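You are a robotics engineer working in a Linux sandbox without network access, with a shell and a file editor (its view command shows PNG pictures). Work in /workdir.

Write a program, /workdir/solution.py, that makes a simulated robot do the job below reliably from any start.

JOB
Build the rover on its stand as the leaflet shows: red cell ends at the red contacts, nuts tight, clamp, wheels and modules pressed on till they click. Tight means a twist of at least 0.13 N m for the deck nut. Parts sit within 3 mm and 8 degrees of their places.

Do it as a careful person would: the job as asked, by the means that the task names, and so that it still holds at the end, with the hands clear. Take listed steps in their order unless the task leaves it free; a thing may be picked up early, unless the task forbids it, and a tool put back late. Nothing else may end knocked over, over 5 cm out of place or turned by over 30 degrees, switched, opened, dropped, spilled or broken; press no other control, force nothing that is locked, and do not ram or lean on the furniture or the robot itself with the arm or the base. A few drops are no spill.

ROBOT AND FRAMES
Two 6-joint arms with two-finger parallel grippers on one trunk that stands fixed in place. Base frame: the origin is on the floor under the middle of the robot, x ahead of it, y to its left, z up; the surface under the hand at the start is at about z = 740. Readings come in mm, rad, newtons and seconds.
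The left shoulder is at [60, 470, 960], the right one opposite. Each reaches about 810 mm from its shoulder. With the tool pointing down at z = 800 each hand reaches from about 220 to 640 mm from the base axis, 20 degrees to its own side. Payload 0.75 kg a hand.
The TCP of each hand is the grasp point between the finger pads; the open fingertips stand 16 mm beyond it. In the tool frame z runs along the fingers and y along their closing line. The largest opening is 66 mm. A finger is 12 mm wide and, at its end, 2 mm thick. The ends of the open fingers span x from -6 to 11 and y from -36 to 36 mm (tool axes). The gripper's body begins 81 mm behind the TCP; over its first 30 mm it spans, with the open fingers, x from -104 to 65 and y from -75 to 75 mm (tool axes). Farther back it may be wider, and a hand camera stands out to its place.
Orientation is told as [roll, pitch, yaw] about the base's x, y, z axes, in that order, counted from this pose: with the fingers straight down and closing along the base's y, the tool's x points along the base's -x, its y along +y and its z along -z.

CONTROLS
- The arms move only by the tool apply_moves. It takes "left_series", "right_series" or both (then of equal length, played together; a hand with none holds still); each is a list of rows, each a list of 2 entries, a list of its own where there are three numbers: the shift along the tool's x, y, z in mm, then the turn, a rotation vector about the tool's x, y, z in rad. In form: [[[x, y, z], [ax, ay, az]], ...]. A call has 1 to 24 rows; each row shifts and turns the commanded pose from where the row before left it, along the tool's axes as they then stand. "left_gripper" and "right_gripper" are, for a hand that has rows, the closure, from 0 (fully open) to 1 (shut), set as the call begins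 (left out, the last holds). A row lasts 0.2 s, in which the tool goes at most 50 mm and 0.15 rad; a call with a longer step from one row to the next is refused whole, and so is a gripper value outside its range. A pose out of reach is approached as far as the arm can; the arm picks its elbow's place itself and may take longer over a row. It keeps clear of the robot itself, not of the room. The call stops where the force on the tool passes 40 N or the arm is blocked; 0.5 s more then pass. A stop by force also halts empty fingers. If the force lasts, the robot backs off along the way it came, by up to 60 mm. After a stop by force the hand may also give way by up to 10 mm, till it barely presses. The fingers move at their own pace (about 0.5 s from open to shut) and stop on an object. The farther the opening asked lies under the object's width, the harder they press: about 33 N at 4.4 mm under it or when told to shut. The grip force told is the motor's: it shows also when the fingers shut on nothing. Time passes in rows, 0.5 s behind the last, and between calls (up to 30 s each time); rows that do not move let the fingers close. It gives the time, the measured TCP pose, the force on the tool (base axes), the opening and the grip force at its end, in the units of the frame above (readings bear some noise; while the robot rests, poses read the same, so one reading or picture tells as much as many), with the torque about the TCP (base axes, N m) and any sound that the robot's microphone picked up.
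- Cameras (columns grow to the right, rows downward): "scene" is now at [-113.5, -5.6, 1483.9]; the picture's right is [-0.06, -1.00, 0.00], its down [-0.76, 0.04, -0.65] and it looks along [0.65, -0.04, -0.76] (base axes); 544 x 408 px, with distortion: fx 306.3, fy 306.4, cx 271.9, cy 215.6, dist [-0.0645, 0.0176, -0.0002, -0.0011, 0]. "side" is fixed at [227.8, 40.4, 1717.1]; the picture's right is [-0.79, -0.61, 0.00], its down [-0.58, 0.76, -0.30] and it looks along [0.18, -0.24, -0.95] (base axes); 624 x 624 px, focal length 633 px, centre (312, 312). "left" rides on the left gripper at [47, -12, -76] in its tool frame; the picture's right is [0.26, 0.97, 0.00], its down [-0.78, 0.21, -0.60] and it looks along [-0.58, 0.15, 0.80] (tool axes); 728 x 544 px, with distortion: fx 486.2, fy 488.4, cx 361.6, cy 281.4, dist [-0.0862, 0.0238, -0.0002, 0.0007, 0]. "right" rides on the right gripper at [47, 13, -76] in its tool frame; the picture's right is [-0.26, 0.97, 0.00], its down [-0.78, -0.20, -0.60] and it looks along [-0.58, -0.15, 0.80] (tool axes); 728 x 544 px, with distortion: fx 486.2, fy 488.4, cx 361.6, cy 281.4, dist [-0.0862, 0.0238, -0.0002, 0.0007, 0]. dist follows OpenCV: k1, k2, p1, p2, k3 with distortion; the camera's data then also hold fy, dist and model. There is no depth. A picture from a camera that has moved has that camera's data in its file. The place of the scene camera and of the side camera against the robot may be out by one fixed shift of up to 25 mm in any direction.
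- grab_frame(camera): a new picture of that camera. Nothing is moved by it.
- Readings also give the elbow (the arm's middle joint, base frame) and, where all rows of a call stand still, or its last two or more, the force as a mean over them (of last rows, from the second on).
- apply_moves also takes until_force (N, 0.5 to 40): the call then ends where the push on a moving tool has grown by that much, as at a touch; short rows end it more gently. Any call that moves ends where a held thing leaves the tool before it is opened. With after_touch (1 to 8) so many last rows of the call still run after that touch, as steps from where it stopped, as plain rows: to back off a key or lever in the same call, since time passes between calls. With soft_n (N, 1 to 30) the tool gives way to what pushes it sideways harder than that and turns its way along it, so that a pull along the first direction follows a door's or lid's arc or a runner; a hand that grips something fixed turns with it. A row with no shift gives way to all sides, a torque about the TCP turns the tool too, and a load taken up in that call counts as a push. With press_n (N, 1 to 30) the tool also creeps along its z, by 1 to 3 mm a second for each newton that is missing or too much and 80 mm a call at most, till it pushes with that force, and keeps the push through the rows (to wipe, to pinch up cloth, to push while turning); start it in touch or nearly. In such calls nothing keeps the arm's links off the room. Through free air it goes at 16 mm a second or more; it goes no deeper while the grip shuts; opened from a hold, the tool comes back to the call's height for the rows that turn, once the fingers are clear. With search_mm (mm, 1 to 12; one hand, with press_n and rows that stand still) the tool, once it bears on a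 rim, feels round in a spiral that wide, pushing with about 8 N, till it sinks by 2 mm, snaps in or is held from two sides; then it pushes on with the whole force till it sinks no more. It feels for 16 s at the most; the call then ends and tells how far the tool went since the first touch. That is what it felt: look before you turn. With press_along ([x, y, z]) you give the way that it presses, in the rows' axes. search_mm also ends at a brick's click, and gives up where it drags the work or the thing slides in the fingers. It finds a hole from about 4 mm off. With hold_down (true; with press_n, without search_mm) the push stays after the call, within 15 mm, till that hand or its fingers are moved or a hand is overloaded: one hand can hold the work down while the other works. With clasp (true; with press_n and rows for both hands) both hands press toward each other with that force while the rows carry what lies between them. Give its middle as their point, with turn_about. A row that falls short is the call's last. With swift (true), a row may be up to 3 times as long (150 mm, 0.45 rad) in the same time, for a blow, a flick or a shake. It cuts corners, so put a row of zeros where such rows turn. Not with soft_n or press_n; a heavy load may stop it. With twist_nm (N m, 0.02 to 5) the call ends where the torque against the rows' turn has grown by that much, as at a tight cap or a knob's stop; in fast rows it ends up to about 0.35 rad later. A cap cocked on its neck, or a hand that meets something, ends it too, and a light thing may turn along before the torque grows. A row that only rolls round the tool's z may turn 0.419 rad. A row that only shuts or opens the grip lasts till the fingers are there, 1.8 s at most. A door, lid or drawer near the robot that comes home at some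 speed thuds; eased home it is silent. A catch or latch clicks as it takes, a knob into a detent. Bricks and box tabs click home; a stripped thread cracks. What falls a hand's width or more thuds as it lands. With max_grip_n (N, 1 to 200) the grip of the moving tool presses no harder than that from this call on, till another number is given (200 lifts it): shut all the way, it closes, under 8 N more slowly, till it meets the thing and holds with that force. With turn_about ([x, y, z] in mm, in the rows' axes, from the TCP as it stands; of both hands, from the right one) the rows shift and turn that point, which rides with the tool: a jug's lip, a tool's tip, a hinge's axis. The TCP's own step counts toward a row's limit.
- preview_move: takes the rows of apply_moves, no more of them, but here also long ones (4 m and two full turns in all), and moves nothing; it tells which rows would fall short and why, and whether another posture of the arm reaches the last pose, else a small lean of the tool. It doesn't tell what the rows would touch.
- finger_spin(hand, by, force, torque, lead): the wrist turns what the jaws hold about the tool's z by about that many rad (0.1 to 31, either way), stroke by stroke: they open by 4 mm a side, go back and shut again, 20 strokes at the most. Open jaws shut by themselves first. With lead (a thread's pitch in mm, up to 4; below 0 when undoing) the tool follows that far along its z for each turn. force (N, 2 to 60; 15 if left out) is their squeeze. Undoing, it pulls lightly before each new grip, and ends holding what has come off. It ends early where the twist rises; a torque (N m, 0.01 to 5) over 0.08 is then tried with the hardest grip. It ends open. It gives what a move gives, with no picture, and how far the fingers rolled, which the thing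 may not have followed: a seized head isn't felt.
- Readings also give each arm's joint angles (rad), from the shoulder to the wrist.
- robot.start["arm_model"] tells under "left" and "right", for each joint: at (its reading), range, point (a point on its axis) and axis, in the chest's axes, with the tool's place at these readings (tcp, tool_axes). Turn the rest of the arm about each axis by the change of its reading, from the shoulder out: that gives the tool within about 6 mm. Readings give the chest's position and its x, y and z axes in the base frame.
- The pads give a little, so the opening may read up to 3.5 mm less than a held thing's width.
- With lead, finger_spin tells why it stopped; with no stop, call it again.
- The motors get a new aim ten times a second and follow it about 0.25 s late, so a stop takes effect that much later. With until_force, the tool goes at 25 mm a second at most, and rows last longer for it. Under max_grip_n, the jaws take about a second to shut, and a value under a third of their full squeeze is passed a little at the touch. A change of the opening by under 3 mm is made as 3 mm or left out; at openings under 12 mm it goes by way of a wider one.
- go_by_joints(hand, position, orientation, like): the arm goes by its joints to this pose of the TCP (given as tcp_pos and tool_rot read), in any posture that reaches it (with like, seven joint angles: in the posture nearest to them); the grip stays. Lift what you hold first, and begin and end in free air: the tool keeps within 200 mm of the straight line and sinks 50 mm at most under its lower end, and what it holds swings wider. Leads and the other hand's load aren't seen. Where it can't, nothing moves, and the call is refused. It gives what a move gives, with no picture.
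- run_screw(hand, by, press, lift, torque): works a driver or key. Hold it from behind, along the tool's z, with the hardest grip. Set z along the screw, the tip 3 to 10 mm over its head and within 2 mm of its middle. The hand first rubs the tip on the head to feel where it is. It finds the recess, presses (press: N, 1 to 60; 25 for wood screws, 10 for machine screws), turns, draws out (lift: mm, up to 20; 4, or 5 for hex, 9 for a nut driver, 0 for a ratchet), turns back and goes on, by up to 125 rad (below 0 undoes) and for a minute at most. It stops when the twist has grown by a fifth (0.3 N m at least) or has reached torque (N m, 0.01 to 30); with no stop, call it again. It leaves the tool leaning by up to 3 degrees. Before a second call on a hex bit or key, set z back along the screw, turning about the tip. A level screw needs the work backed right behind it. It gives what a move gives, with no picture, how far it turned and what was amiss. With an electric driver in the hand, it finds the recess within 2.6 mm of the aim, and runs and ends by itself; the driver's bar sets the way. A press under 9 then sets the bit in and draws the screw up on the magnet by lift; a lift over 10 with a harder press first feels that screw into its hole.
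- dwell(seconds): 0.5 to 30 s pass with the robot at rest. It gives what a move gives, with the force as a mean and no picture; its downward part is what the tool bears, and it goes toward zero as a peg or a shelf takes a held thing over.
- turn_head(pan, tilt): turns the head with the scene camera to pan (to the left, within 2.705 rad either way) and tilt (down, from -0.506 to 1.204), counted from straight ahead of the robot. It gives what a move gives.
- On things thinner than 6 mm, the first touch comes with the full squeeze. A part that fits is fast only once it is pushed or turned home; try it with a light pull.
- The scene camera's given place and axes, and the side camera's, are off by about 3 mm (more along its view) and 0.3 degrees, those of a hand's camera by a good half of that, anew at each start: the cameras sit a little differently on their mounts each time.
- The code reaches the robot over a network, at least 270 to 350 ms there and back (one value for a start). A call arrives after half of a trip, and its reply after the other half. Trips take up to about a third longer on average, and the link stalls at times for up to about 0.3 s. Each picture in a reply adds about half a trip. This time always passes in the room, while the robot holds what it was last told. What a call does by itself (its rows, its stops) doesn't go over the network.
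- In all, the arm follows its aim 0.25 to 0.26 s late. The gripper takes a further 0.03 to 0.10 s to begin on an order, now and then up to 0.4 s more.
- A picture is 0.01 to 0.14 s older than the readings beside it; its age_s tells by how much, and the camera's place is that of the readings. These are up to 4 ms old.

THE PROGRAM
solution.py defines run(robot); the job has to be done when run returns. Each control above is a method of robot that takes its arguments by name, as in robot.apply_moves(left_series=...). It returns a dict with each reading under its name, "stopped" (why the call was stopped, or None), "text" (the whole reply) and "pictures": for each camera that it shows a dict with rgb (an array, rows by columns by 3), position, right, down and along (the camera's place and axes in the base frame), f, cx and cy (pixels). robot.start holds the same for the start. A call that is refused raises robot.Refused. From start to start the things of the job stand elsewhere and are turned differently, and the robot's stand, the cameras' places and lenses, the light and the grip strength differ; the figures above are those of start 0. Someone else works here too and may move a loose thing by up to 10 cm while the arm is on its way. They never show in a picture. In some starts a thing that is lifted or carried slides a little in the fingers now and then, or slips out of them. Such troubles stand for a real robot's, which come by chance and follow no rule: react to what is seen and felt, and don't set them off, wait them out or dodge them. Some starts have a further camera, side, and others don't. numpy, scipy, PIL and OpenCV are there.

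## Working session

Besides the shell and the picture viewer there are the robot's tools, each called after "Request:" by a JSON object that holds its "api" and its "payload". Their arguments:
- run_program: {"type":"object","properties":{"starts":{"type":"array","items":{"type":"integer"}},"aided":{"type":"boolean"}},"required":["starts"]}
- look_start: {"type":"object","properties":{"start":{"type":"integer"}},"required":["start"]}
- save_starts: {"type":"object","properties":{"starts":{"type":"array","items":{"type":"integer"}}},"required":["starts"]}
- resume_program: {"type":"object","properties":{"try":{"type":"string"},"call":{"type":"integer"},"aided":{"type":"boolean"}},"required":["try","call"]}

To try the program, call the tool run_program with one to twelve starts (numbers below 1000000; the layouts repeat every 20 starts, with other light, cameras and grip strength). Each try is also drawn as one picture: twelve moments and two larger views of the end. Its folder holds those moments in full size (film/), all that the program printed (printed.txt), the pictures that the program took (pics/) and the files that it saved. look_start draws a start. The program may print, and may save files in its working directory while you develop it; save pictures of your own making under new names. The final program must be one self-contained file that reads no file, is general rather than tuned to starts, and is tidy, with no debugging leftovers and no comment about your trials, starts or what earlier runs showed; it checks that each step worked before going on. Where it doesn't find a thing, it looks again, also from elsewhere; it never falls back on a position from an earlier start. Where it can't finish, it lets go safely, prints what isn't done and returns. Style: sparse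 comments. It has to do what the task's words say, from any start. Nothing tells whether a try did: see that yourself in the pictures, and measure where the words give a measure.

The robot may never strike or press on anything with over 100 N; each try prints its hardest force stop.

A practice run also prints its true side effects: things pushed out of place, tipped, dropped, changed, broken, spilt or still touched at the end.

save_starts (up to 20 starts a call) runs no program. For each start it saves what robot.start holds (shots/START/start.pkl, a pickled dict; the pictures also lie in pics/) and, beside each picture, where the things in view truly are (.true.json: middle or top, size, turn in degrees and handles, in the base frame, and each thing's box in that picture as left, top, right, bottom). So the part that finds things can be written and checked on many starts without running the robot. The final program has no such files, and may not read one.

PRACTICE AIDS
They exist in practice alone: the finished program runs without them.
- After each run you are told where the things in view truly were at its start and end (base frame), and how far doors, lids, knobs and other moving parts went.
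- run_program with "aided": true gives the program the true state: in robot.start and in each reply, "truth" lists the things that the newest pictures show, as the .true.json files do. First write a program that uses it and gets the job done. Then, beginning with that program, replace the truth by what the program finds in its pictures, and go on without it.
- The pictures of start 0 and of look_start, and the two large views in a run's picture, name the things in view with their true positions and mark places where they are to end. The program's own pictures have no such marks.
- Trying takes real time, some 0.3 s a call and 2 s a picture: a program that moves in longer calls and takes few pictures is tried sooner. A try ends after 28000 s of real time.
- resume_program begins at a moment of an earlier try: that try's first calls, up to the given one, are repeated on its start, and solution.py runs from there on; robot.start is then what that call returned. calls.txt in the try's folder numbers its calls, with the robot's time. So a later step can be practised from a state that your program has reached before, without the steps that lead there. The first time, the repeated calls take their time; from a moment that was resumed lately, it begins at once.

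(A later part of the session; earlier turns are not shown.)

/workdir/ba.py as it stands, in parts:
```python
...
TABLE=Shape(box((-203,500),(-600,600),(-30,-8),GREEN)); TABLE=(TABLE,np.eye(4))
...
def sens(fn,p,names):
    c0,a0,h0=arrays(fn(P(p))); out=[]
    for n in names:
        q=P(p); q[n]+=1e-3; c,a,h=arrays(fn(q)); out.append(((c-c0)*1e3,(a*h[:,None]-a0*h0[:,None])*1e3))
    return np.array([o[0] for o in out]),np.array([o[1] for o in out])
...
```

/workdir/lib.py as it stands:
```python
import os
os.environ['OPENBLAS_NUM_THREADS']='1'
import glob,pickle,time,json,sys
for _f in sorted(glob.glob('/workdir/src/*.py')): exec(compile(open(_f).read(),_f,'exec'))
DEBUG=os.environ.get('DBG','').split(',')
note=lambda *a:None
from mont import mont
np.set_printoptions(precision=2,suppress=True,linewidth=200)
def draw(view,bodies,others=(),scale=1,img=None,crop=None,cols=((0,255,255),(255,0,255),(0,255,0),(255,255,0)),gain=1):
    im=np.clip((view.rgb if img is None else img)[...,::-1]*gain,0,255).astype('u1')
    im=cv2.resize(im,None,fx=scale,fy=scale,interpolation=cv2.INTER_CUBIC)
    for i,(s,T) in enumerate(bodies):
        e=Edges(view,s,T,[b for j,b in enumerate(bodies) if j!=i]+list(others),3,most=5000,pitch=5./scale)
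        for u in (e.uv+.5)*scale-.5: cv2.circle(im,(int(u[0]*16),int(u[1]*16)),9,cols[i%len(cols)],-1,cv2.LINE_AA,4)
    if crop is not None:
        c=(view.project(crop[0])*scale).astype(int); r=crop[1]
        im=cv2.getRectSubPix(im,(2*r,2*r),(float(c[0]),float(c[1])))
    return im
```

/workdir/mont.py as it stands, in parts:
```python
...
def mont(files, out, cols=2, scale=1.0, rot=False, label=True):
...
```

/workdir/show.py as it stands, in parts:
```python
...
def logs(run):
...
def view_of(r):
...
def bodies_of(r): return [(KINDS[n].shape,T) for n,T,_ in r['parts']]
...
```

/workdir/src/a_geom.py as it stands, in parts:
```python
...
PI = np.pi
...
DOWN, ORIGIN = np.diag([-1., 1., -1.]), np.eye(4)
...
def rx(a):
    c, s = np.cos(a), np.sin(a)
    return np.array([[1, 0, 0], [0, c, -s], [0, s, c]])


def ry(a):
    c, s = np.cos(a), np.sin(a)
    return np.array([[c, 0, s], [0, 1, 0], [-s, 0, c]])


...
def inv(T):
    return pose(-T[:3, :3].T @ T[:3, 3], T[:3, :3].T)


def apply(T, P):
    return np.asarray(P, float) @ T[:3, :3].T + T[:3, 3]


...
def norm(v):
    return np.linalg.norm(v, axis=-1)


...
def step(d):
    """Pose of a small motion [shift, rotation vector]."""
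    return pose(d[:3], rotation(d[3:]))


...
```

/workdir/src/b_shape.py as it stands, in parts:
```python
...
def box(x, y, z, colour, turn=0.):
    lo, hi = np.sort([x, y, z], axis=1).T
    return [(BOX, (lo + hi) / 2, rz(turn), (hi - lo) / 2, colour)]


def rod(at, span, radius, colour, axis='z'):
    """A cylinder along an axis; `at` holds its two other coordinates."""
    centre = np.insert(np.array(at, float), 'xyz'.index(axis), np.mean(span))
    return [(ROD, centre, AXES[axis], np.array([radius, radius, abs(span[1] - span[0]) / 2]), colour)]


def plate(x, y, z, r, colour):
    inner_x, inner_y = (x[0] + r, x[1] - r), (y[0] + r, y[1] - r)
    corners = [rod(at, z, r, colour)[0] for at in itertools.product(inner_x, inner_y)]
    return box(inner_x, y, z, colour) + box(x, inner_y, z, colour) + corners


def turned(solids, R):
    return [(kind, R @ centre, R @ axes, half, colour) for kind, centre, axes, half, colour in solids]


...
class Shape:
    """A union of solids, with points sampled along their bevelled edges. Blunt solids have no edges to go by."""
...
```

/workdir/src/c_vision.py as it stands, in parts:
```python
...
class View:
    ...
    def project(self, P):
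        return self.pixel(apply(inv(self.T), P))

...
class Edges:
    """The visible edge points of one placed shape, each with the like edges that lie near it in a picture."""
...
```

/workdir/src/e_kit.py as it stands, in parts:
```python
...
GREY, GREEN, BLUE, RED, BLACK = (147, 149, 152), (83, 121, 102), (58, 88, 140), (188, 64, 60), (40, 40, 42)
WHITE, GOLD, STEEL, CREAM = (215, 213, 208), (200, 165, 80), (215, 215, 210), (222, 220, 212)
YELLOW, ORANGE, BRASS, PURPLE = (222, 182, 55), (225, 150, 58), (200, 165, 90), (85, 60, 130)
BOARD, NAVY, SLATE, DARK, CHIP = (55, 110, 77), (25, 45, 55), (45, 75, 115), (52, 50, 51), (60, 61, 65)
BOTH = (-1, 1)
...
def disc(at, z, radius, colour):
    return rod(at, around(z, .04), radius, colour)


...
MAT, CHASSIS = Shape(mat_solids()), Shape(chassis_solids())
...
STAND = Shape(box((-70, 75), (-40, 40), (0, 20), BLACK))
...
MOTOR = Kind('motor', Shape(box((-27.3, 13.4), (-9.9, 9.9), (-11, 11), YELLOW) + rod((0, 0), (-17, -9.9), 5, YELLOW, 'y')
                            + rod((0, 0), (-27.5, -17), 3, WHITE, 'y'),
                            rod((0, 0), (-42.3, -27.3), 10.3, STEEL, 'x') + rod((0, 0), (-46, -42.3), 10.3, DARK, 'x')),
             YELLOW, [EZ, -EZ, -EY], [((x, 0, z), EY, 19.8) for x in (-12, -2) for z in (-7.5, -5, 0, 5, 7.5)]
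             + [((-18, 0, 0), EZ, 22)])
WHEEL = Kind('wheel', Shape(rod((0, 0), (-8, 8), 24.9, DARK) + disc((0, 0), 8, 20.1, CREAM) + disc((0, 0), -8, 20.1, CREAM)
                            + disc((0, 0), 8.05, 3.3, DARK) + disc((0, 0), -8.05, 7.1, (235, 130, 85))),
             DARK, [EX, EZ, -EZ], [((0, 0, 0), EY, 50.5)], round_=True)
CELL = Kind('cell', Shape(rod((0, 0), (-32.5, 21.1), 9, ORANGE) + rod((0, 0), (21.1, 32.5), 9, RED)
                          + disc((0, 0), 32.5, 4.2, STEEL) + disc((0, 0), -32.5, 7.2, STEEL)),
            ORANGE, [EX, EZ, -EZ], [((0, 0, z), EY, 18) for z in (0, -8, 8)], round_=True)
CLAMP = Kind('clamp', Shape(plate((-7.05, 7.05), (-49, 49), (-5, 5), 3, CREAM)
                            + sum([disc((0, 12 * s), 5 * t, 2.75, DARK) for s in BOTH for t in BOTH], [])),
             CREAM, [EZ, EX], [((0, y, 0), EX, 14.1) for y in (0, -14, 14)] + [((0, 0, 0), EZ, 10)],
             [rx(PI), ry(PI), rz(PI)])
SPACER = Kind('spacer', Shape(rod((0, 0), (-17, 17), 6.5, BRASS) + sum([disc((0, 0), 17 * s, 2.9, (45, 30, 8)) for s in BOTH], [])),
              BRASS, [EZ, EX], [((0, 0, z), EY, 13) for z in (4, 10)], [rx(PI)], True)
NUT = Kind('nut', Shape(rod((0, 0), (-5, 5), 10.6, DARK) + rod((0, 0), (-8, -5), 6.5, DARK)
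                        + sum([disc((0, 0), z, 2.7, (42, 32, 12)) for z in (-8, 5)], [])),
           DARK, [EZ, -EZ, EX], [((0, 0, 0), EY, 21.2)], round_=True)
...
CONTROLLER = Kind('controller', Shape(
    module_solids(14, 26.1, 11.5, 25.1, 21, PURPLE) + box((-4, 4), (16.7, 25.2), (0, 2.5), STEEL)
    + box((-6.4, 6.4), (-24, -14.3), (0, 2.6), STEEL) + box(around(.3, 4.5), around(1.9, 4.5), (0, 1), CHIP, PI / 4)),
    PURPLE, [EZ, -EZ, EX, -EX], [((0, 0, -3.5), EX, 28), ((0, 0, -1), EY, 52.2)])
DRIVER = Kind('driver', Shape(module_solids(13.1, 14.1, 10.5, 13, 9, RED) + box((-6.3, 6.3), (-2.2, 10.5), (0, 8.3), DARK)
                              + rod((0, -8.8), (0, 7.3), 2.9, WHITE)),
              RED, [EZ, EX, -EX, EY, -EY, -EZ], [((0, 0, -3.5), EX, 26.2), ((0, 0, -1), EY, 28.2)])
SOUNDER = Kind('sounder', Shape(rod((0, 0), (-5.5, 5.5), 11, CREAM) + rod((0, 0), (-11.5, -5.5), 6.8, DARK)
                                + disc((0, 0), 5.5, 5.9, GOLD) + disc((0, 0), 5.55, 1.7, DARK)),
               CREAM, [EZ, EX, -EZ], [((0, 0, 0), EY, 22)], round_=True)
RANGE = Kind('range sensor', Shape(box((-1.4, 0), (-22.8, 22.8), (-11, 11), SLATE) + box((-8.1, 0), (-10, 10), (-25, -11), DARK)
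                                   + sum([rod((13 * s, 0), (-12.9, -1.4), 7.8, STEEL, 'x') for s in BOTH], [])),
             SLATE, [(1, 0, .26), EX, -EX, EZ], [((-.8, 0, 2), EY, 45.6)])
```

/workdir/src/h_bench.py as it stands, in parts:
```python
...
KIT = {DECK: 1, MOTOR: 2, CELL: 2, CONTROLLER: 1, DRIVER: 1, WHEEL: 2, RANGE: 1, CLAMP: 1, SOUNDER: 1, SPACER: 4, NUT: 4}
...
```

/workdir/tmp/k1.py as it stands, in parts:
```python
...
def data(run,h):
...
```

```bash
cd /workdir && cat > cal.py <<'EOF'
from show import *
from ba import P as PP, arrays, sens
_L={}
def session_views(run):
    if run not in _L:
        L=logs(run); _L[run]=[(c,r) for c,r in L.items() if r['parts']]
    return _L[run]
def close(run,Pt,far=175,n=8):
    out=[]
    for c,r in session_views(run):
        X=apply(inv(r['T']),Pt)
        if norm(X)<far and X[2]>0 and abs(X[0])/X[2]<.45 and abs(X[1])/X[2]<.35: out.append((norm(X),c,r))
    out.sort(key=lambda o:o[0]); V=[]
    for d,c,r in out[:n]: v=view_of(r); v.r=r; V.append(v)
    return V
def inst(run,kind):
    r=session_views(run)[-1][1]; c=[(T,close(run,T[:3,3],n=10)) for n,T,_ in r['parts'] if n==kind.name]
    return max(c,key=lambda a:len(a[1]))
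def zoom(v,Pt,half=25,size=400,bodies=(),others=(),gam=.8):
    Pt=np.array(Pt,float); s=size/(2*half*v.focal[0]/apply(inv(v.T),Pt)[2]); c=v.project(Pt)
    M=np.array([[s,0,size/2-s*c[0]],[0,s,size/2-s*c[1]]])
    im=cv2.warpAffine((255*(v.raw[...,::-1]/255.)**gam).astype('u1'),M,(size,size),flags=cv2.INTER_CUBIC)
    dot=lambda u:tuple((16*(M@[*u,1])).astype(int))
    for i,(sh,T) in enumerate(bodies):
        for u in Edges(v,sh,T,[b for j,b in enumerate(bodies) if j!=i]+list(others)+[(TABLE,ORIGIN)],3,most=5000,pitch=2).uv: cv2.circle(im,dot(u),12,((0,255,255),(255,0,255),(0,255,0))[i%3],-1,cv2.LINE_AA,4)
    return im
EOF
cat > tmp/a4.py <<'EOF'
from cal import *
ims=[]
for k in sys.argv[1].split(','):
  K=[x for x in KIT if x.name.startswith(k)][0]
  for run in ('018_start9','018_start3'):
    T,V=inst(run,K); print(k,run,T[:3,3],len(V))
    V.sort(key=lambda v:v.T[2,3])
    ims+=[zoom(v,T[:3,3],K.size*1.1+2,330,[(K.shape,T)] if len(sys.argv)>2 and i==1 else [],gam=.6 if K in (NUT,WHEEL) else .8) for i,v in enumerate(V[:2]+V[-1:])]
mont(ims,'tmp/m.png',6,1)
EOF
./py tmp/a4.py nut,spacer,wheel,sounder,range 1
```

```text
nut 018_start9 [-121.22 -269.36    8.  ] 7
nut 018_start3 [ -18.93 -281.45    8.  ] 7
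spacer 018_start9 [ -13.11 -360.54    9.  ] 10
spacer 018_start3 [ -37.   -348.51   17.  ] 10
wheel 018_start9 [ -89.1  -142.33   24.88] 7
wheel 018_start3 [ -89.05 -142.24   24.89] 7
sounder 018_start9 [  91.04 -312.43   11.43] 7
sounder 018_start3 [ 157.62 -366.18    2.92] 7
range 018_start9 [ -62.61 -353.34   10.13] 7
range 018_start3 [ -76.17 -371.23    8.72] 10
```

View /workdir/tmp/m.png

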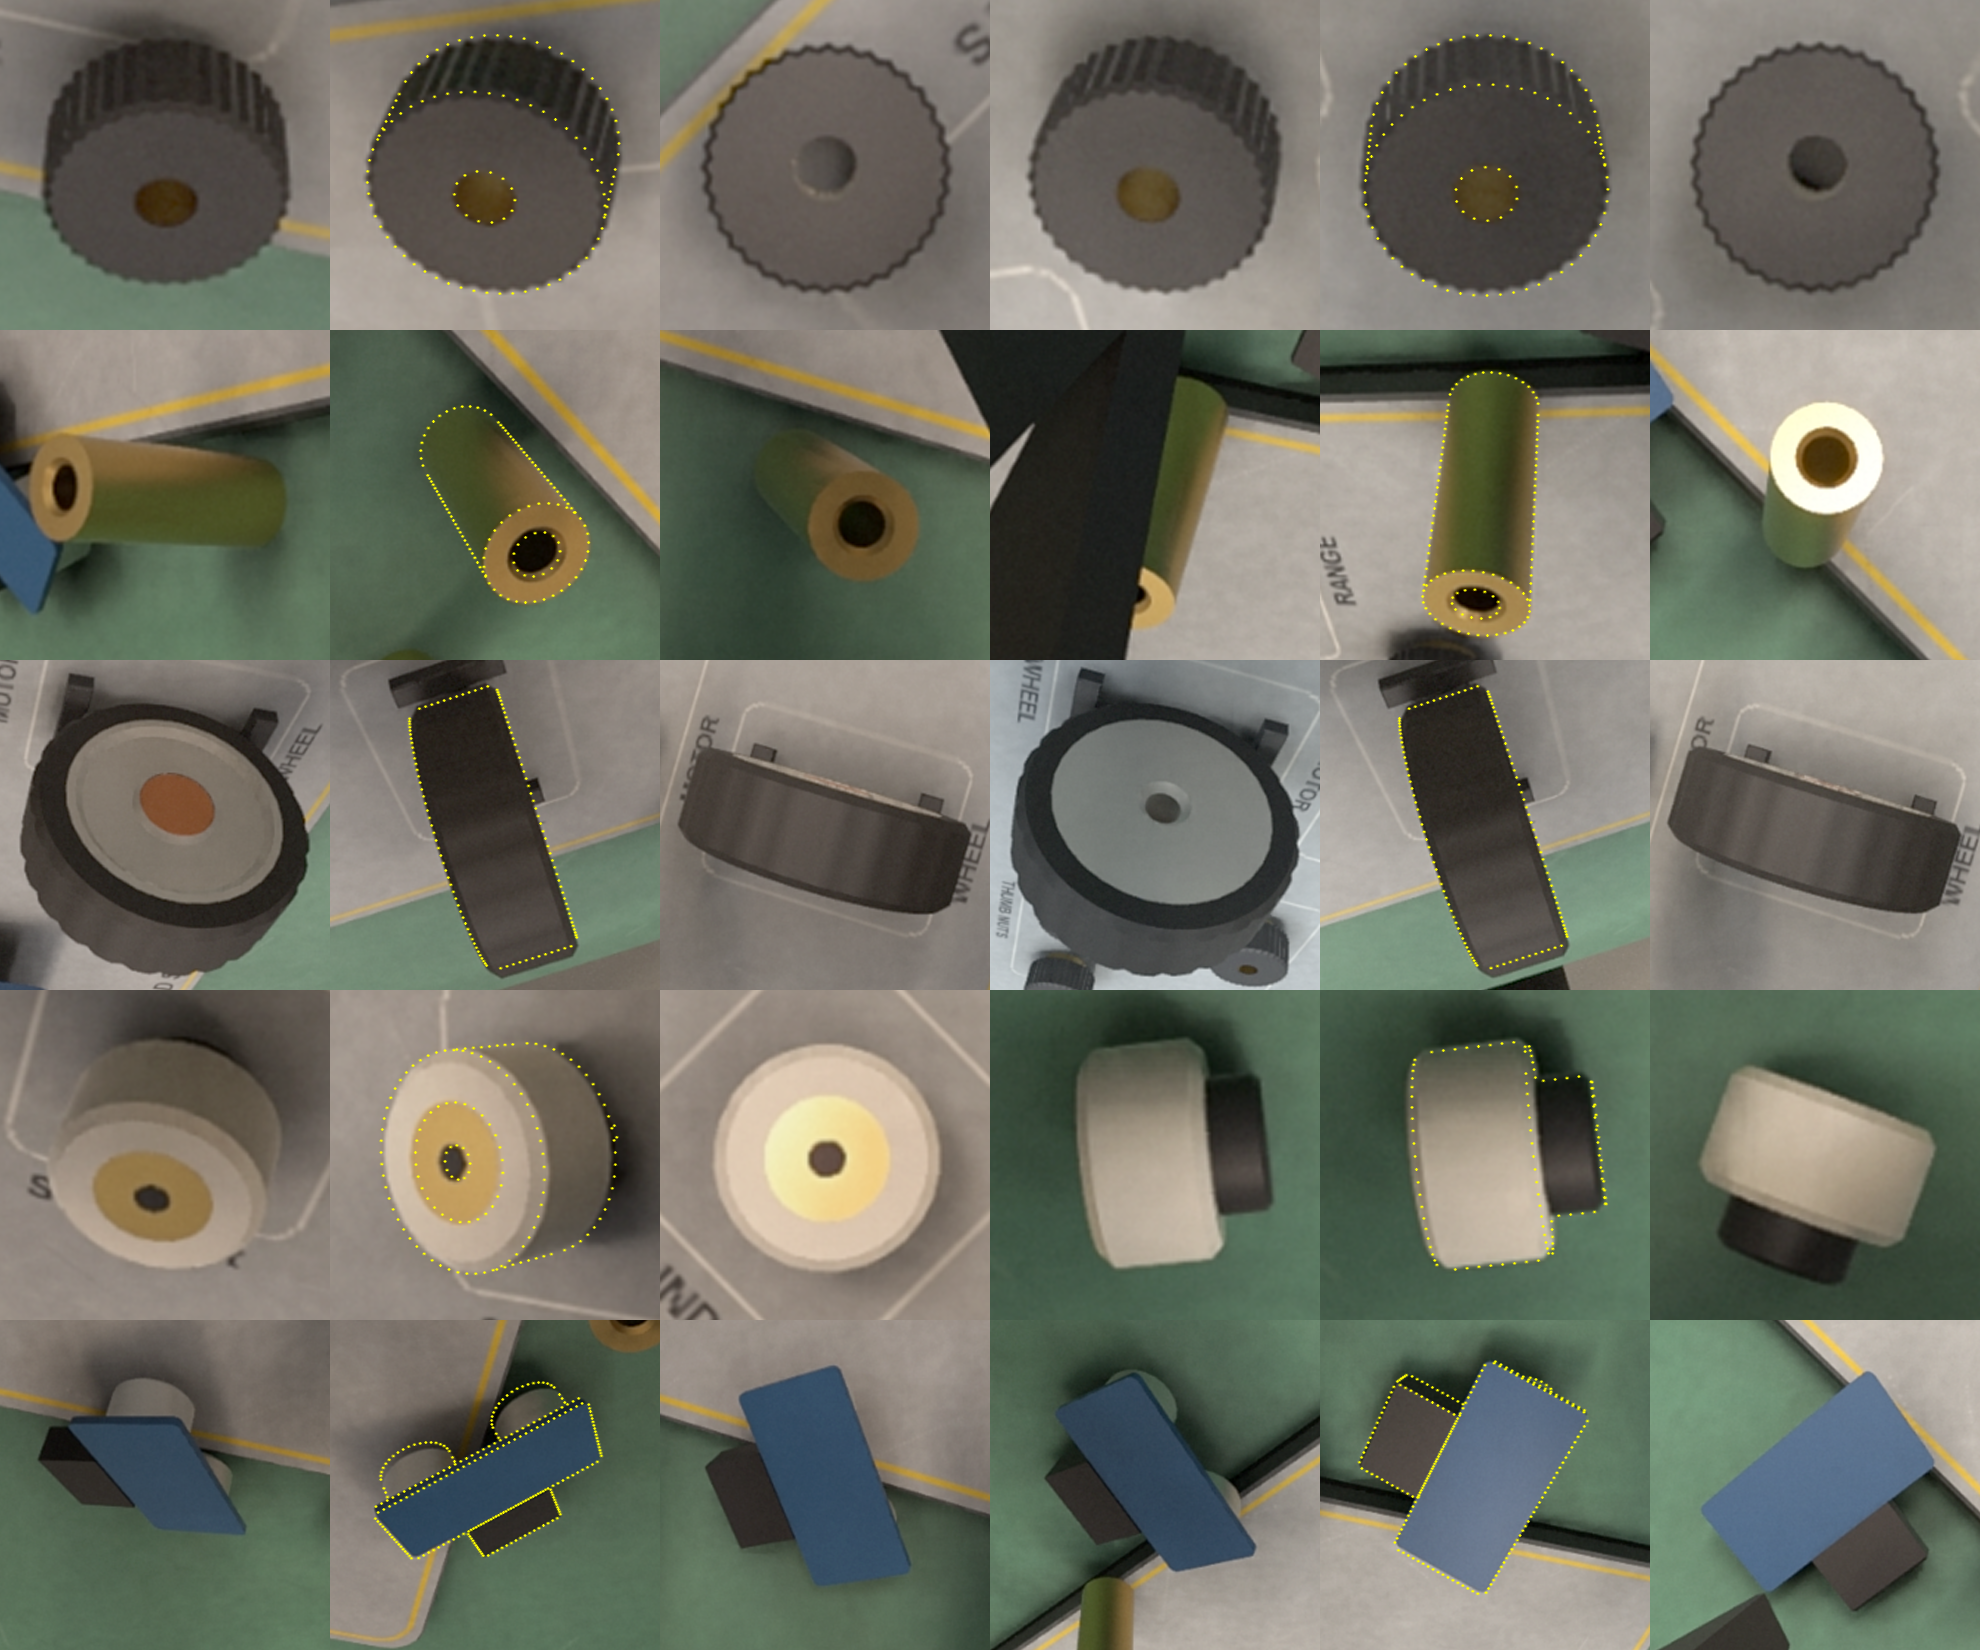

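```bash
cd /workdir && ./py tmp/a4.py motor,clamp,cell,contr,driver 1
```

```text
motor 018_start9 [   1.1  -140.31   10.79] 7
motor 018_start3 [   1.01 -139.93   10.93] 7
clamp 018_start9 [ 105.12 -141.25    4.92] 7
clamp 018_start3 [130.16 -42.97   4.94] 0
cell 018_start9 [105.11 150.15   8.96] 7
cell 018_start3 [ 65.09 150.19   8.98] 7
contr 018_start9 [-102.12  332.54   13.51] 7
contr 018_start3 [-128.79  361.84    9.55] 7
driver 018_start9 [-126.21  179.23   13.3 ] 7
driver 018_start3 [-130.97  182.33   13.47] 7
```

View /workdir/tmp/m.png

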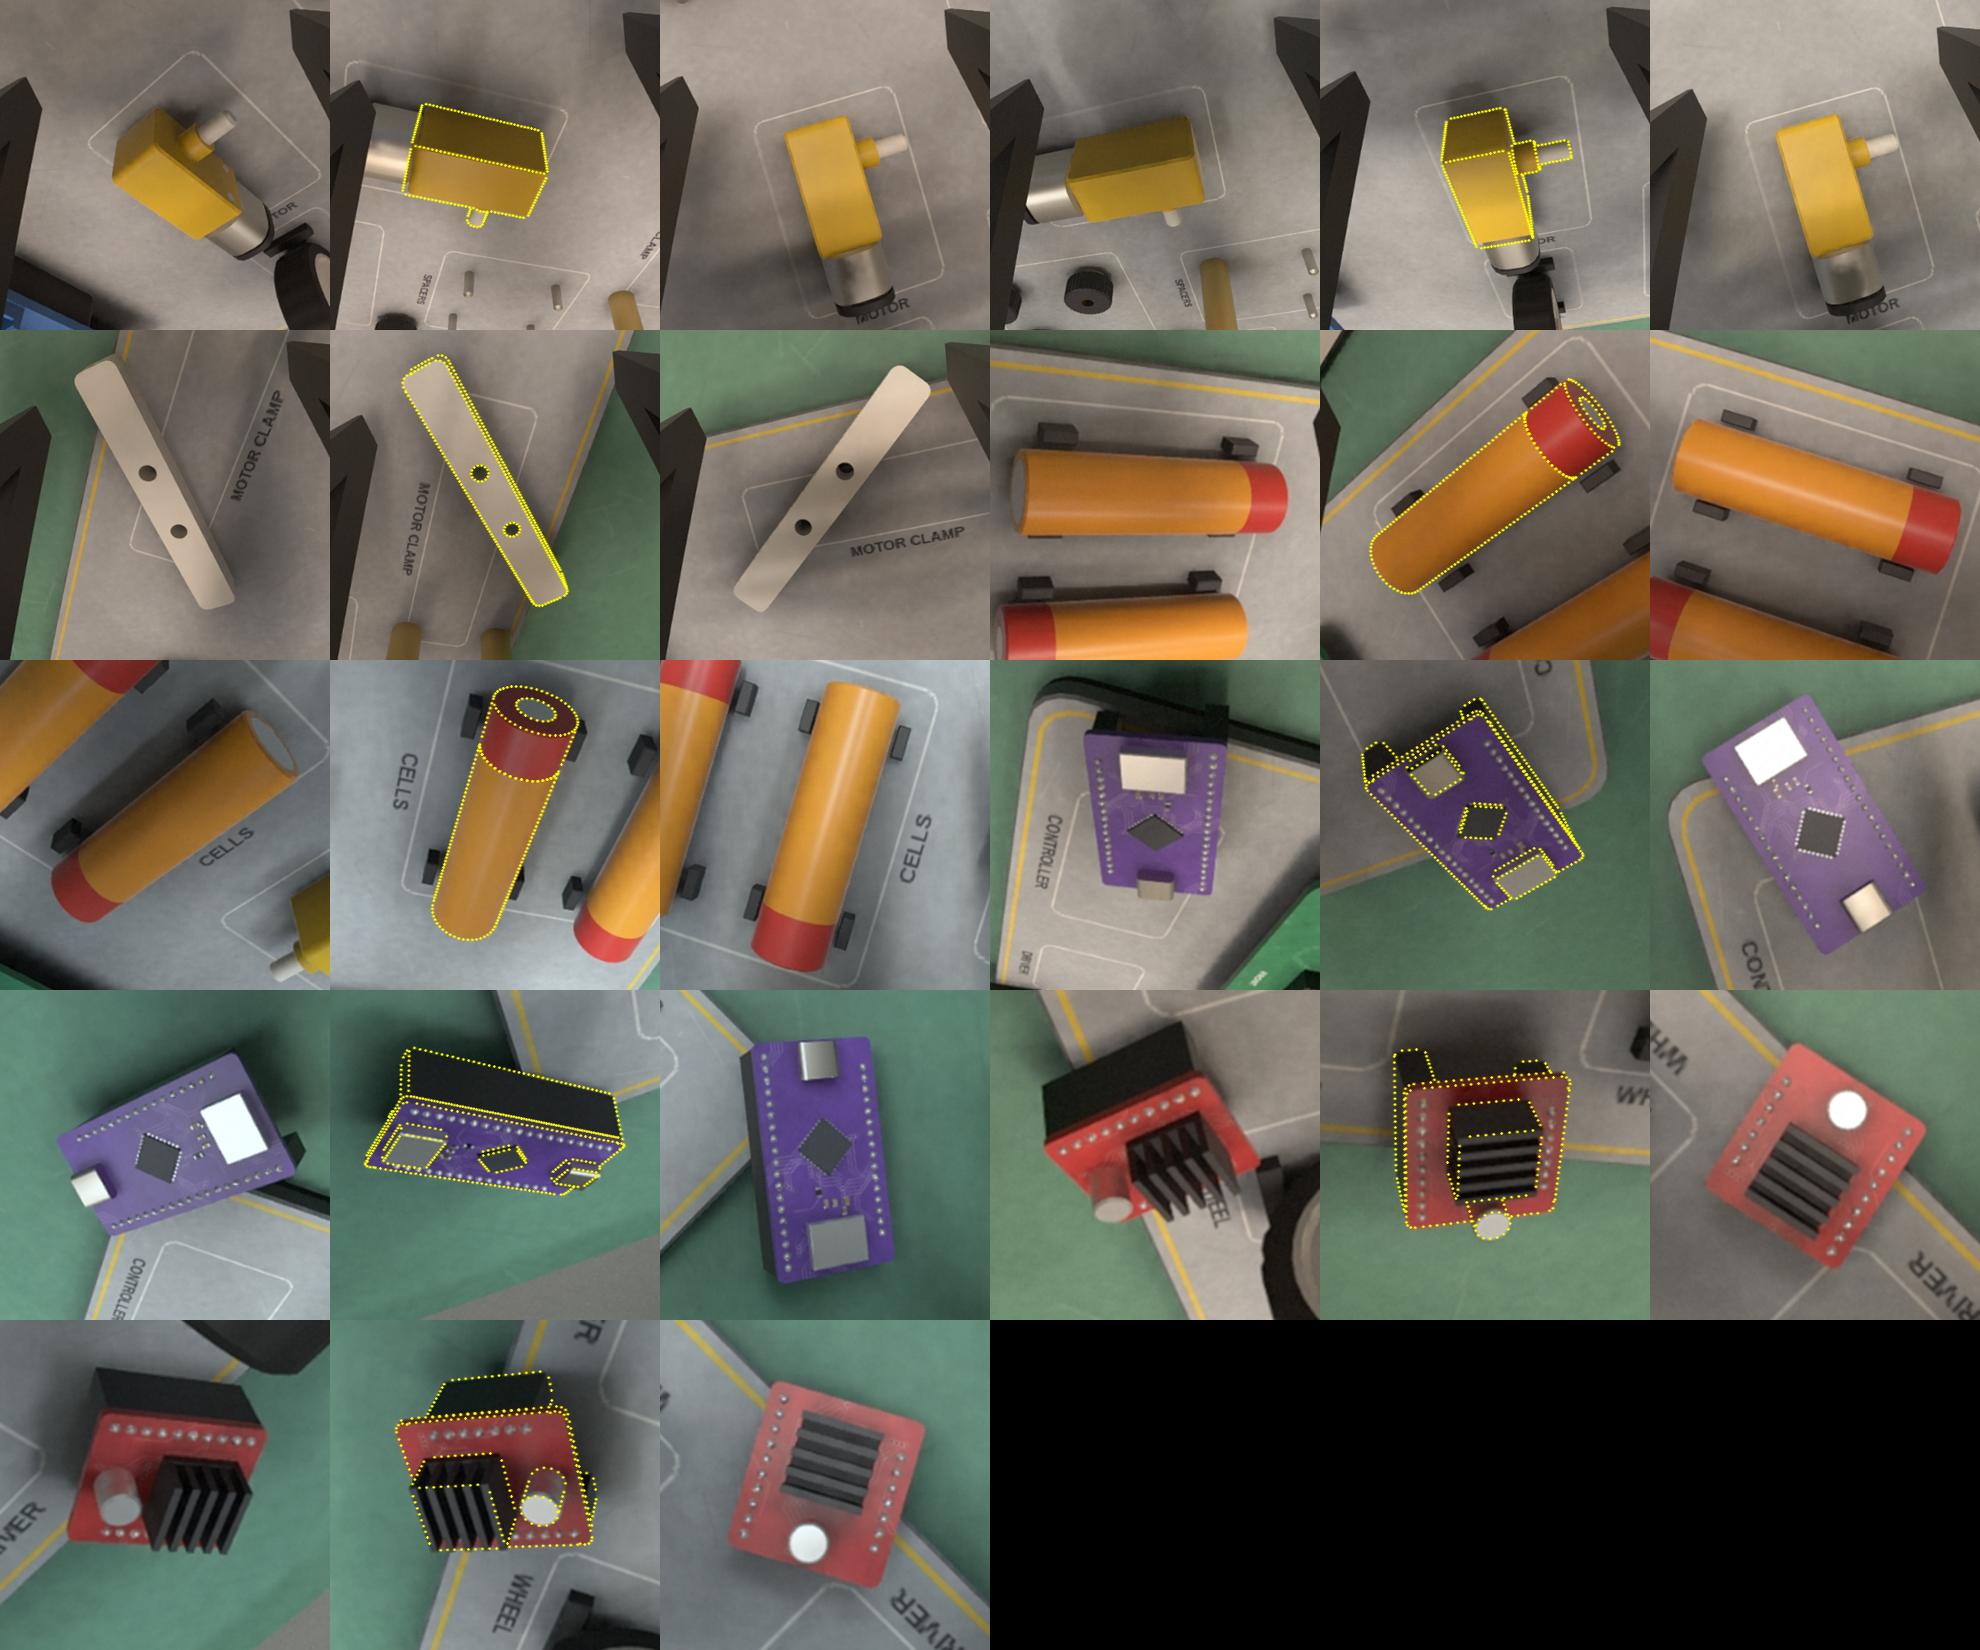

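```bash
cd /workdir && cat >> cal.py <<'EOF'
def adjust(fn,p,I,bevel=0.,fixed=(),sched=((6,2),(5,1.5),(4,1),(4,.8)),others=None,verbose=True,upright=False):
    """I: list of [T,views]; cameras get a small freedom each"""
    names=[n for n in p if n not in fixed]; m=len(names)
    for reach,width in sched:
        S=Shape(fn(PP(p)),bevel=bevel); dc,dA=sens(fn,p,names); data=[]
        for T,vs in I:
            Js,Ks,O,M=[],[],[],[]
            for v in vs:
                B=[b for b in bodies_of(v.r) if norm(b[1][:3,3]-T[:3,3])>4]+[(TABLE,ORIGIN),(STAND,ORIGIN),(MAT,ORIGIN)] if others is None else others(v)
                e=Edges(v,S,T,B,reach,most=2500,pitch=2)
                u=np.einsum('nji,nj->ni',S.axes[e.owner],e.points-S.centre[e.owner])/np.maximum(S.half[e.owner],1e-6)
                dP=dc[:,e.owner]+np.einsum('mnij,nj->mni',dA[:,e.owner],u)
                Js.append(e.J); Ks.append(np.einsum('mni,ni->nm',dP,e.J[:,:3])); O.append(e.offset); M.append(e.merit)
            data.append([np.vstack(x) for x in (Js,Ks,O,M)]+[np.zeros(6)])
        dp=np.zeros(m); pc=np.diag([1,1,1,3e3,3e3,3e3])
        for it in range(5):
            H=np.eye(m)*10; g=np.zeros(m); keep=[]; tot=[];res=[]
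            for J,K,O,M,d in data:
                miss=O-(J@d+K@dp)[:,None]; like=M/(1+(miss/width)**2/2)**2; b=like.argmax(1)[:,None]
                w=np.take_along_axis(like,b,1)[:,0]; y=np.take_along_axis(O,b,1)[:,0]; tot.append(w); res.append(np.take_along_axis(miss,b,1)[w>.3,0])
                A=np.linalg.inv(J.T@(J*w[:,None])+pc); B=K.T@(J*w[:,None]); a=J.T@(w*y)
                H+=K.T@(K*w[:,None])-B@A@B.T; g+=K.T@(w*y)-B@A@a; keep.append((A,B,a))
            dp=np.linalg.solve(H,g)
            for D,(A,B,a) in zip(data,keep): D[4]=A@(a-B.T@dp)
        for n,x in zip(names,dp): p[n]+=x
        for i,D in zip(I,data): i[0]=i[0]@step(D[4])
    sd=np.sqrt(np.diag(np.linalg.inv(H)))
    print('bevel %.1f share %.3f rms %.2f:'%(bevel,np.concatenate(tot).mean(),np.concatenate(res).std()),', '.join(f"{n}={p[n]:.2f}"+('?' if s>.06 else '') for n,s in zip(names,sd)),*[i[0][:3,3] for i in I])
    return p
pm=around
EOF
cat > tmp/a5.py <<'EOF'
from cal import *
M={}
M[MOTOR]=(lambda p:turned(plate((p.x0,p.x1),pm(0,p.hz),pm(0,p.hy),p.r,YELLOW),rx(PI/2))+rod((0,0),(p.b,-p.hy+1),p.br,YELLOW,'y')+rod((0,0),(p.a,p.b+1),p.ar,WHITE,'y')+box((p.e0,p.x0+1),pm(0,p.cy),pm(0,5),STEEL)[:0]+rod((0,0),(p.e0,p.x0+1),p.cr,STEEL,'x'),
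  dict(x0=-27.3,x1=13.4,hy=9.9,hz=11,r=3,b=-17,br=5,a=-27.5,ar=3,e0=-46,cr=10.3,cy=8),(0,.6,1,1.4))
M[WHEEL]=(lambda p:rod((0,0),pm(0,p.h),p.r,DARK)+disc((0,0),p.h,p.ri,CREAM)+disc((0,0),-p.h,p.ro,CREAM)+disc((0,0),p.h+.05,p.rh,DARK)+disc((0,0),-p.h-.05,p.rc,(235,130,85)),dict(h=8,r=25.5,ri=20,ro=20,rh=3.5,rc=7),(0,1,1.5,2))
M[CELL]=(lambda p:rod((0,0),(-p.h,p.s),p.r,ORANGE)+rod((0,0),(p.s,p.h),p.r,RED)+disc((0,0),p.h,p.a,STEEL)+disc((0,0),-p.h,p.b,STEEL),dict(h=32.5,s=21.1,r=9,a=4.2,b=7.2),(0,.5))
M[CLAMP]=(lambda p:plate(pm(0,p.x),pm(0,p.y),pm(0,p.z),p.r,CREAM)+sum([disc((0,s*p.hy),t*p.z,p.hr,DARK) for s in BOTH for t in BOTH],[]),dict(x=7,y=49,z=5,r=3,hy=12,hr=2.75),(0,.4))
M[SPACER]=(lambda p:rod((0,0),pm(0,p.h),p.r,BRASS)+disc((0,0),p.h,p.i,(45,30,8))+disc((0,0),-p.h,p.i,(45,30,8)),dict(h=17,r=6.5,i=3.3),(0,.4))
M[NUT]=(lambda p:rod((0,0),pm(0,p.h),p.r,DARK)+rod((0,0),(-8,-p.h),p.n,DARK)+disc((0,0),p.h,p.i,(42,32,12)),dict(h=5,r=10.6,i=2.7,n=6.5),(0,.4))
M[SOUNDER]=(lambda p:rod((0,0),pm(0,p.h),p.r,CREAM)+rod((0,0),(p.z,-p.h+1),p.n,DARK)+disc((0,0),p.h,p.g,GOLD)+disc((0,0),p.h+.05,p.i,DARK),dict(h=5.5,r=11,z=-11.5,n=6.8,g=5.9,i=1.7),(0,.6,1,1.4))
M[RANGE]=(lambda p:turned(plate(pm(0,p.z),pm(0,p.y),(-p.t,0),p.r,SLATE),ry(PI/2))+box((p.x0,p.x1),pm(0,p.w),(p.z0,-p.z),DARK)+sum([rod((p.e*s,p.ez),(p.d,-p.t),p.er,STEEL,'x') for s in BOTH],[]),dict(z=11,y=22.8,t=1.4,r=1.5,x0=-8.1,x1=0,w=10,z0=-25,e=13,ez=0,d=-12.9,er=7.8),(0,.5))
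mod=lambda p,c:plate(pm(0,p.x),pm(0,p.y),(-p.t,0),1.5,c)+box(pm(-p.rx,p.rw),pm(p.ry,p.l0),(p.z0,-p.t),DARK)+box(pm(p.rx,p.rw),pm(p.ry,p.l1),(p.z0,-p.t),DARK)
M[CONTROLLER]=(lambda p:mod(p,PURPLE)+box(pm(0,p.ux),(p.u0,p.u1),(0,p.uz),STEEL)+box(pm(0,p.sx),(p.s0,p.s1),(0,p.sz),STEEL)+box(pm(p.qx,p.q),pm(p.qy,p.q),(0,1),CHIP,PI/4),
  dict(x=14,y=26.1,t=1.4,rx=11.5,rw=2.5,ry=0,l0=25.1,l1=21,z0=-13.3,ux=4,u0=16.7,u1=25.2,uz=2.5,sx=6.4,s0=-24,s1=-14.3,sz=2.6,qx=.3,qy=1.9,q=4.5),(0,))
M[DRIVER]=(lambda p:mod(p,RED)+box(pm(0,p.hx),(p.h0,p.h1),(0,p.hz),DARK)+rod((p.cx,p.cy),(0,p.cz),p.cr,WHITE),dict(x=13.1,y=14.1,t=1.4,rx=10.5,rw=2.5,ry=0,l0=13,l1=9,z0=-13.3,hx=6.3,h0=-2.2,h1=10.5,hz=8.3,cx=0,cy=-8.8,cz=7.3,cr=2.9),(0,))
for K,(fn,p,bs) in M.items():
    print(K.name); I=[list(inst(run,K)) for run in ('018_start9','018_start3')]; I=[i for i in I if i[1]]
    for b in bs: adjust(fn,dict(p),[list(i) for i in I],b)
EOF
./py tmp/a5.py
```

```text
motor
bevel 0.0 share 0.428 rms 0.33: x0=-25.42, x1=13.48, hy=9.99, hz=10.21, r=0.08, b=-16.94, br=4.85, a=-27.12, ar=3.02, e0=-46.21, cr=9.76, cy=8.00? [   1.03 -140.17   10.87] [   0.97 -140.18   10.96]
bevel 0.6 share 0.400 rms 0.42: x0=-25.66, x1=13.68, hy=10.14, hz=10.52, r=1.06, b=-17.15, br=4.89, a=-27.46, ar=3.03, e0=-46.32, cr=9.90, cy=8.00? [   1.03 -140.19   10.91] [   0.97 -140.19   10.95]
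bevel 1.0 share 0.395 rms 0.39: x0=-25.88, x1=13.95, hy=9.90, hz=11.44, r=2.94?, b=-17.28, br=4.88, a=-27.82?, ar=3.00, e0=-46.34, cr=10.01, cy=8.00? [   0.99 -140.18   10.93] [   0.92 -140.19   10.91]
bevel 1.4 share 0.410 rms 0.33: x0=-26.03, x1=14.05, hy=9.97, hz=11.69, r=3.62?, b=-17.33, br=4.88, a=-27.83?, ar=3.01, e0=-46.43, cr=10.00, cy=8.00? [   0.99 -140.18   10.92] [   0.92 -140.17   10.99]
wheel
bevel 0.0 share 0.648 rms 0.24: h=8.02, r=24.58, ri=20.02, ro=20.00, rh=4.74?, rc=6.96 [ -89.06 -142.15   25.68] [ -89.06 -142.15   25.69]
bevel 1.0 share 0.617 rms 0.37: h=7.92, r=25.80, ri=20.03, ro=19.95, rh=4.72?, rc=6.90 [ -89.04 -142.14   25.65] [ -89.03 -142.15   25.69]
bevel 1.5 share 0.679 rms 0.23: h=8.03, r=25.94, ri=20.03, ro=20.00, rh=4.75?, rc=6.97 [ -89.06 -142.15   25.69] [ -89.06 -142.17   25.71]
bevel 2.0 share 0.607 rms 0.37: h=8.14, r=26.03, ri=20.03, ro=20.03, rh=4.75?, rc=7.03 [ -89.09 -142.18   25.74] [ -89.08 -142.2    25.75]
cell
bevel 0.0 share 0.601 rms 0.36: h=32.29, s=20.98, r=8.94, a=4.13?, b=6.66? [105.16 150.08   9.13] [ 65.17 150.23   9.27]
bevel 0.5 share 0.580 rms 0.39: h=32.49, s=21.00, r=8.94, a=4.18?, b=7.00? [105.16 150.11   9.25] [ 65.16 150.18   9.35]
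clamp
bevel 0.0 share 0.861 rms 0.19: x=7.05, y=49.10, z=6.33?, r=3.42?, hy=12.01, hr=2.88 [ 105.09 -141.18    3.7 ]
bevel 0.4 share 0.804 rms 0.29: x=7.17, y=49.24, z=6.08?, r=3.59?, hy=12.01, hr=2.88 [ 105.13 -141.12    4.  ]
spacer
bevel 0.0 share 0.472 rms 0.28: h=17.10, r=6.44, i=3.56 [ -13.04 -360.54    9.02] [ -37.04 -348.62   17.06]
bevel 0.4 share 0.416 rms 0.37: h=17.23?, r=6.50, i=3.57 [ -12.99 -360.57    8.97] [ -37.02 -348.63   17.02]
nut
bevel 0.0 share 0.632 rms 0.31: h=4.18, r=10.88, i=2.78, n=6.50? [-121.11 -269.37    8.11] [ -19.01 -281.4     8.02]
bevel 0.4 share 0.642 rms 0.35: h=4.62, r=10.87, i=2.83, n=6.50? [-121.1  -269.37    8.12] [ -19.01 -281.4     8.02]
sounder
bevel 0.0 share 0.443 rms 0.35: h=6.05, r=11.00, z=-11.40, n=6.87, g=5.91, i=1.81? [  91.05 -312.47   10.35] [ 157.43 -366.47    1.77]
bevel 0.6 share 0.395 rms 0.43: h=6.14, r=11.04, z=-11.48, n=6.74, g=5.97, i=1.74 [  91.06 -312.48   10.81] [ 157.42 -366.38    2.39]
bevel 1.0 share 0.468 rms 0.30: h=6.04, r=10.94, z=-11.70, n=6.82, g=6.00, i=1.76 [  91.07 -312.46   11.47] [ 157.57 -366.44    2.76]
bevel 1.4 share 0.454 rms 0.32: h=6.25, r=10.99, z=-11.56, n=6.85, g=5.99, i=1.75 [  91.06 -312.47   11.45] [ 157.53 -366.41    2.83]
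range sensor
bevel 0.0 share 0.552 rms 0.27: z=11.01, y=22.56, t=1.61, r=1.83?, x0=-7.47?, x1=0.60, w=10.02, z0=-24.85, e=13.24?, ez=-0.83?, d=-10.87?, er=8.64? [ -62.65 -353.4     9.99] [ -76.17 -371.35    8.43]
bevel 0.5 share 0.535 rms 0.30: z=11.06, y=22.65, t=1.87, r=1.90?, x0=-7.87?, x1=0.60, w=10.19, z0=-24.99, e=13.23?, ez=-0.81?, d=-11.38?, er=8.70? [ -62.66 -353.46   10.1 ] [ -76.14 -371.39    8.54]
controller
bevel 0.0 share 0.598 rms 0.32: x=14.02, y=26.06, t=1.49, rx=11.52, rw=2.47, ry=-0.02, l0=25.06, l1=21.07?, z0=-13.17, ux=3.72, u0=17.01, u1=25.05, uz=3.25, sx=6.37, s0=-23.91, s1=-14.17, sz=2.46, qx=0.02, qy=2.01, q=4.38 [-102.09  332.6    13.7 ] [-128.79  361.97    9.61]
driver
bevel 0.0 share 0.619 rms 0.33: x=13.04, y=14.05, t=1.14, rx=10.51, rw=2.50, ry=-0.01, l0=13.01, l1=9.02, z0=-13.03?, hx=6.41, h0=-2.51, h1=10.47, hz=8.36, cx=-0.05, cy=-8.97, cz=6.93, cr=2.94 [-126.11  179.28   13.55] [-131.1   182.32   13.63]
```

```bash
cd /workdir && cat > tmp/a6.py <<'EOF'
from cal import *
ims=[]
for Pt,run,k in (((45,-25,35),'018_start3',0),((45,25,35),'018_start3',3),((-40,-25,35),'018_start3',0),((-40,25,35),'018_start9',1)):
    V=close(run,np.array(Pt,float),170); V.sort(key=lambda v:v.T[2,3]); v=V[k]
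    ims.append(zoom(v,Pt,48,760,[(CHASSIS,v.r['chassis'])],gam=.7))
mont(ims,'tmp/m.png',2,1)
EOF
./py tmp/a6.py
```

```text
(no output)
```

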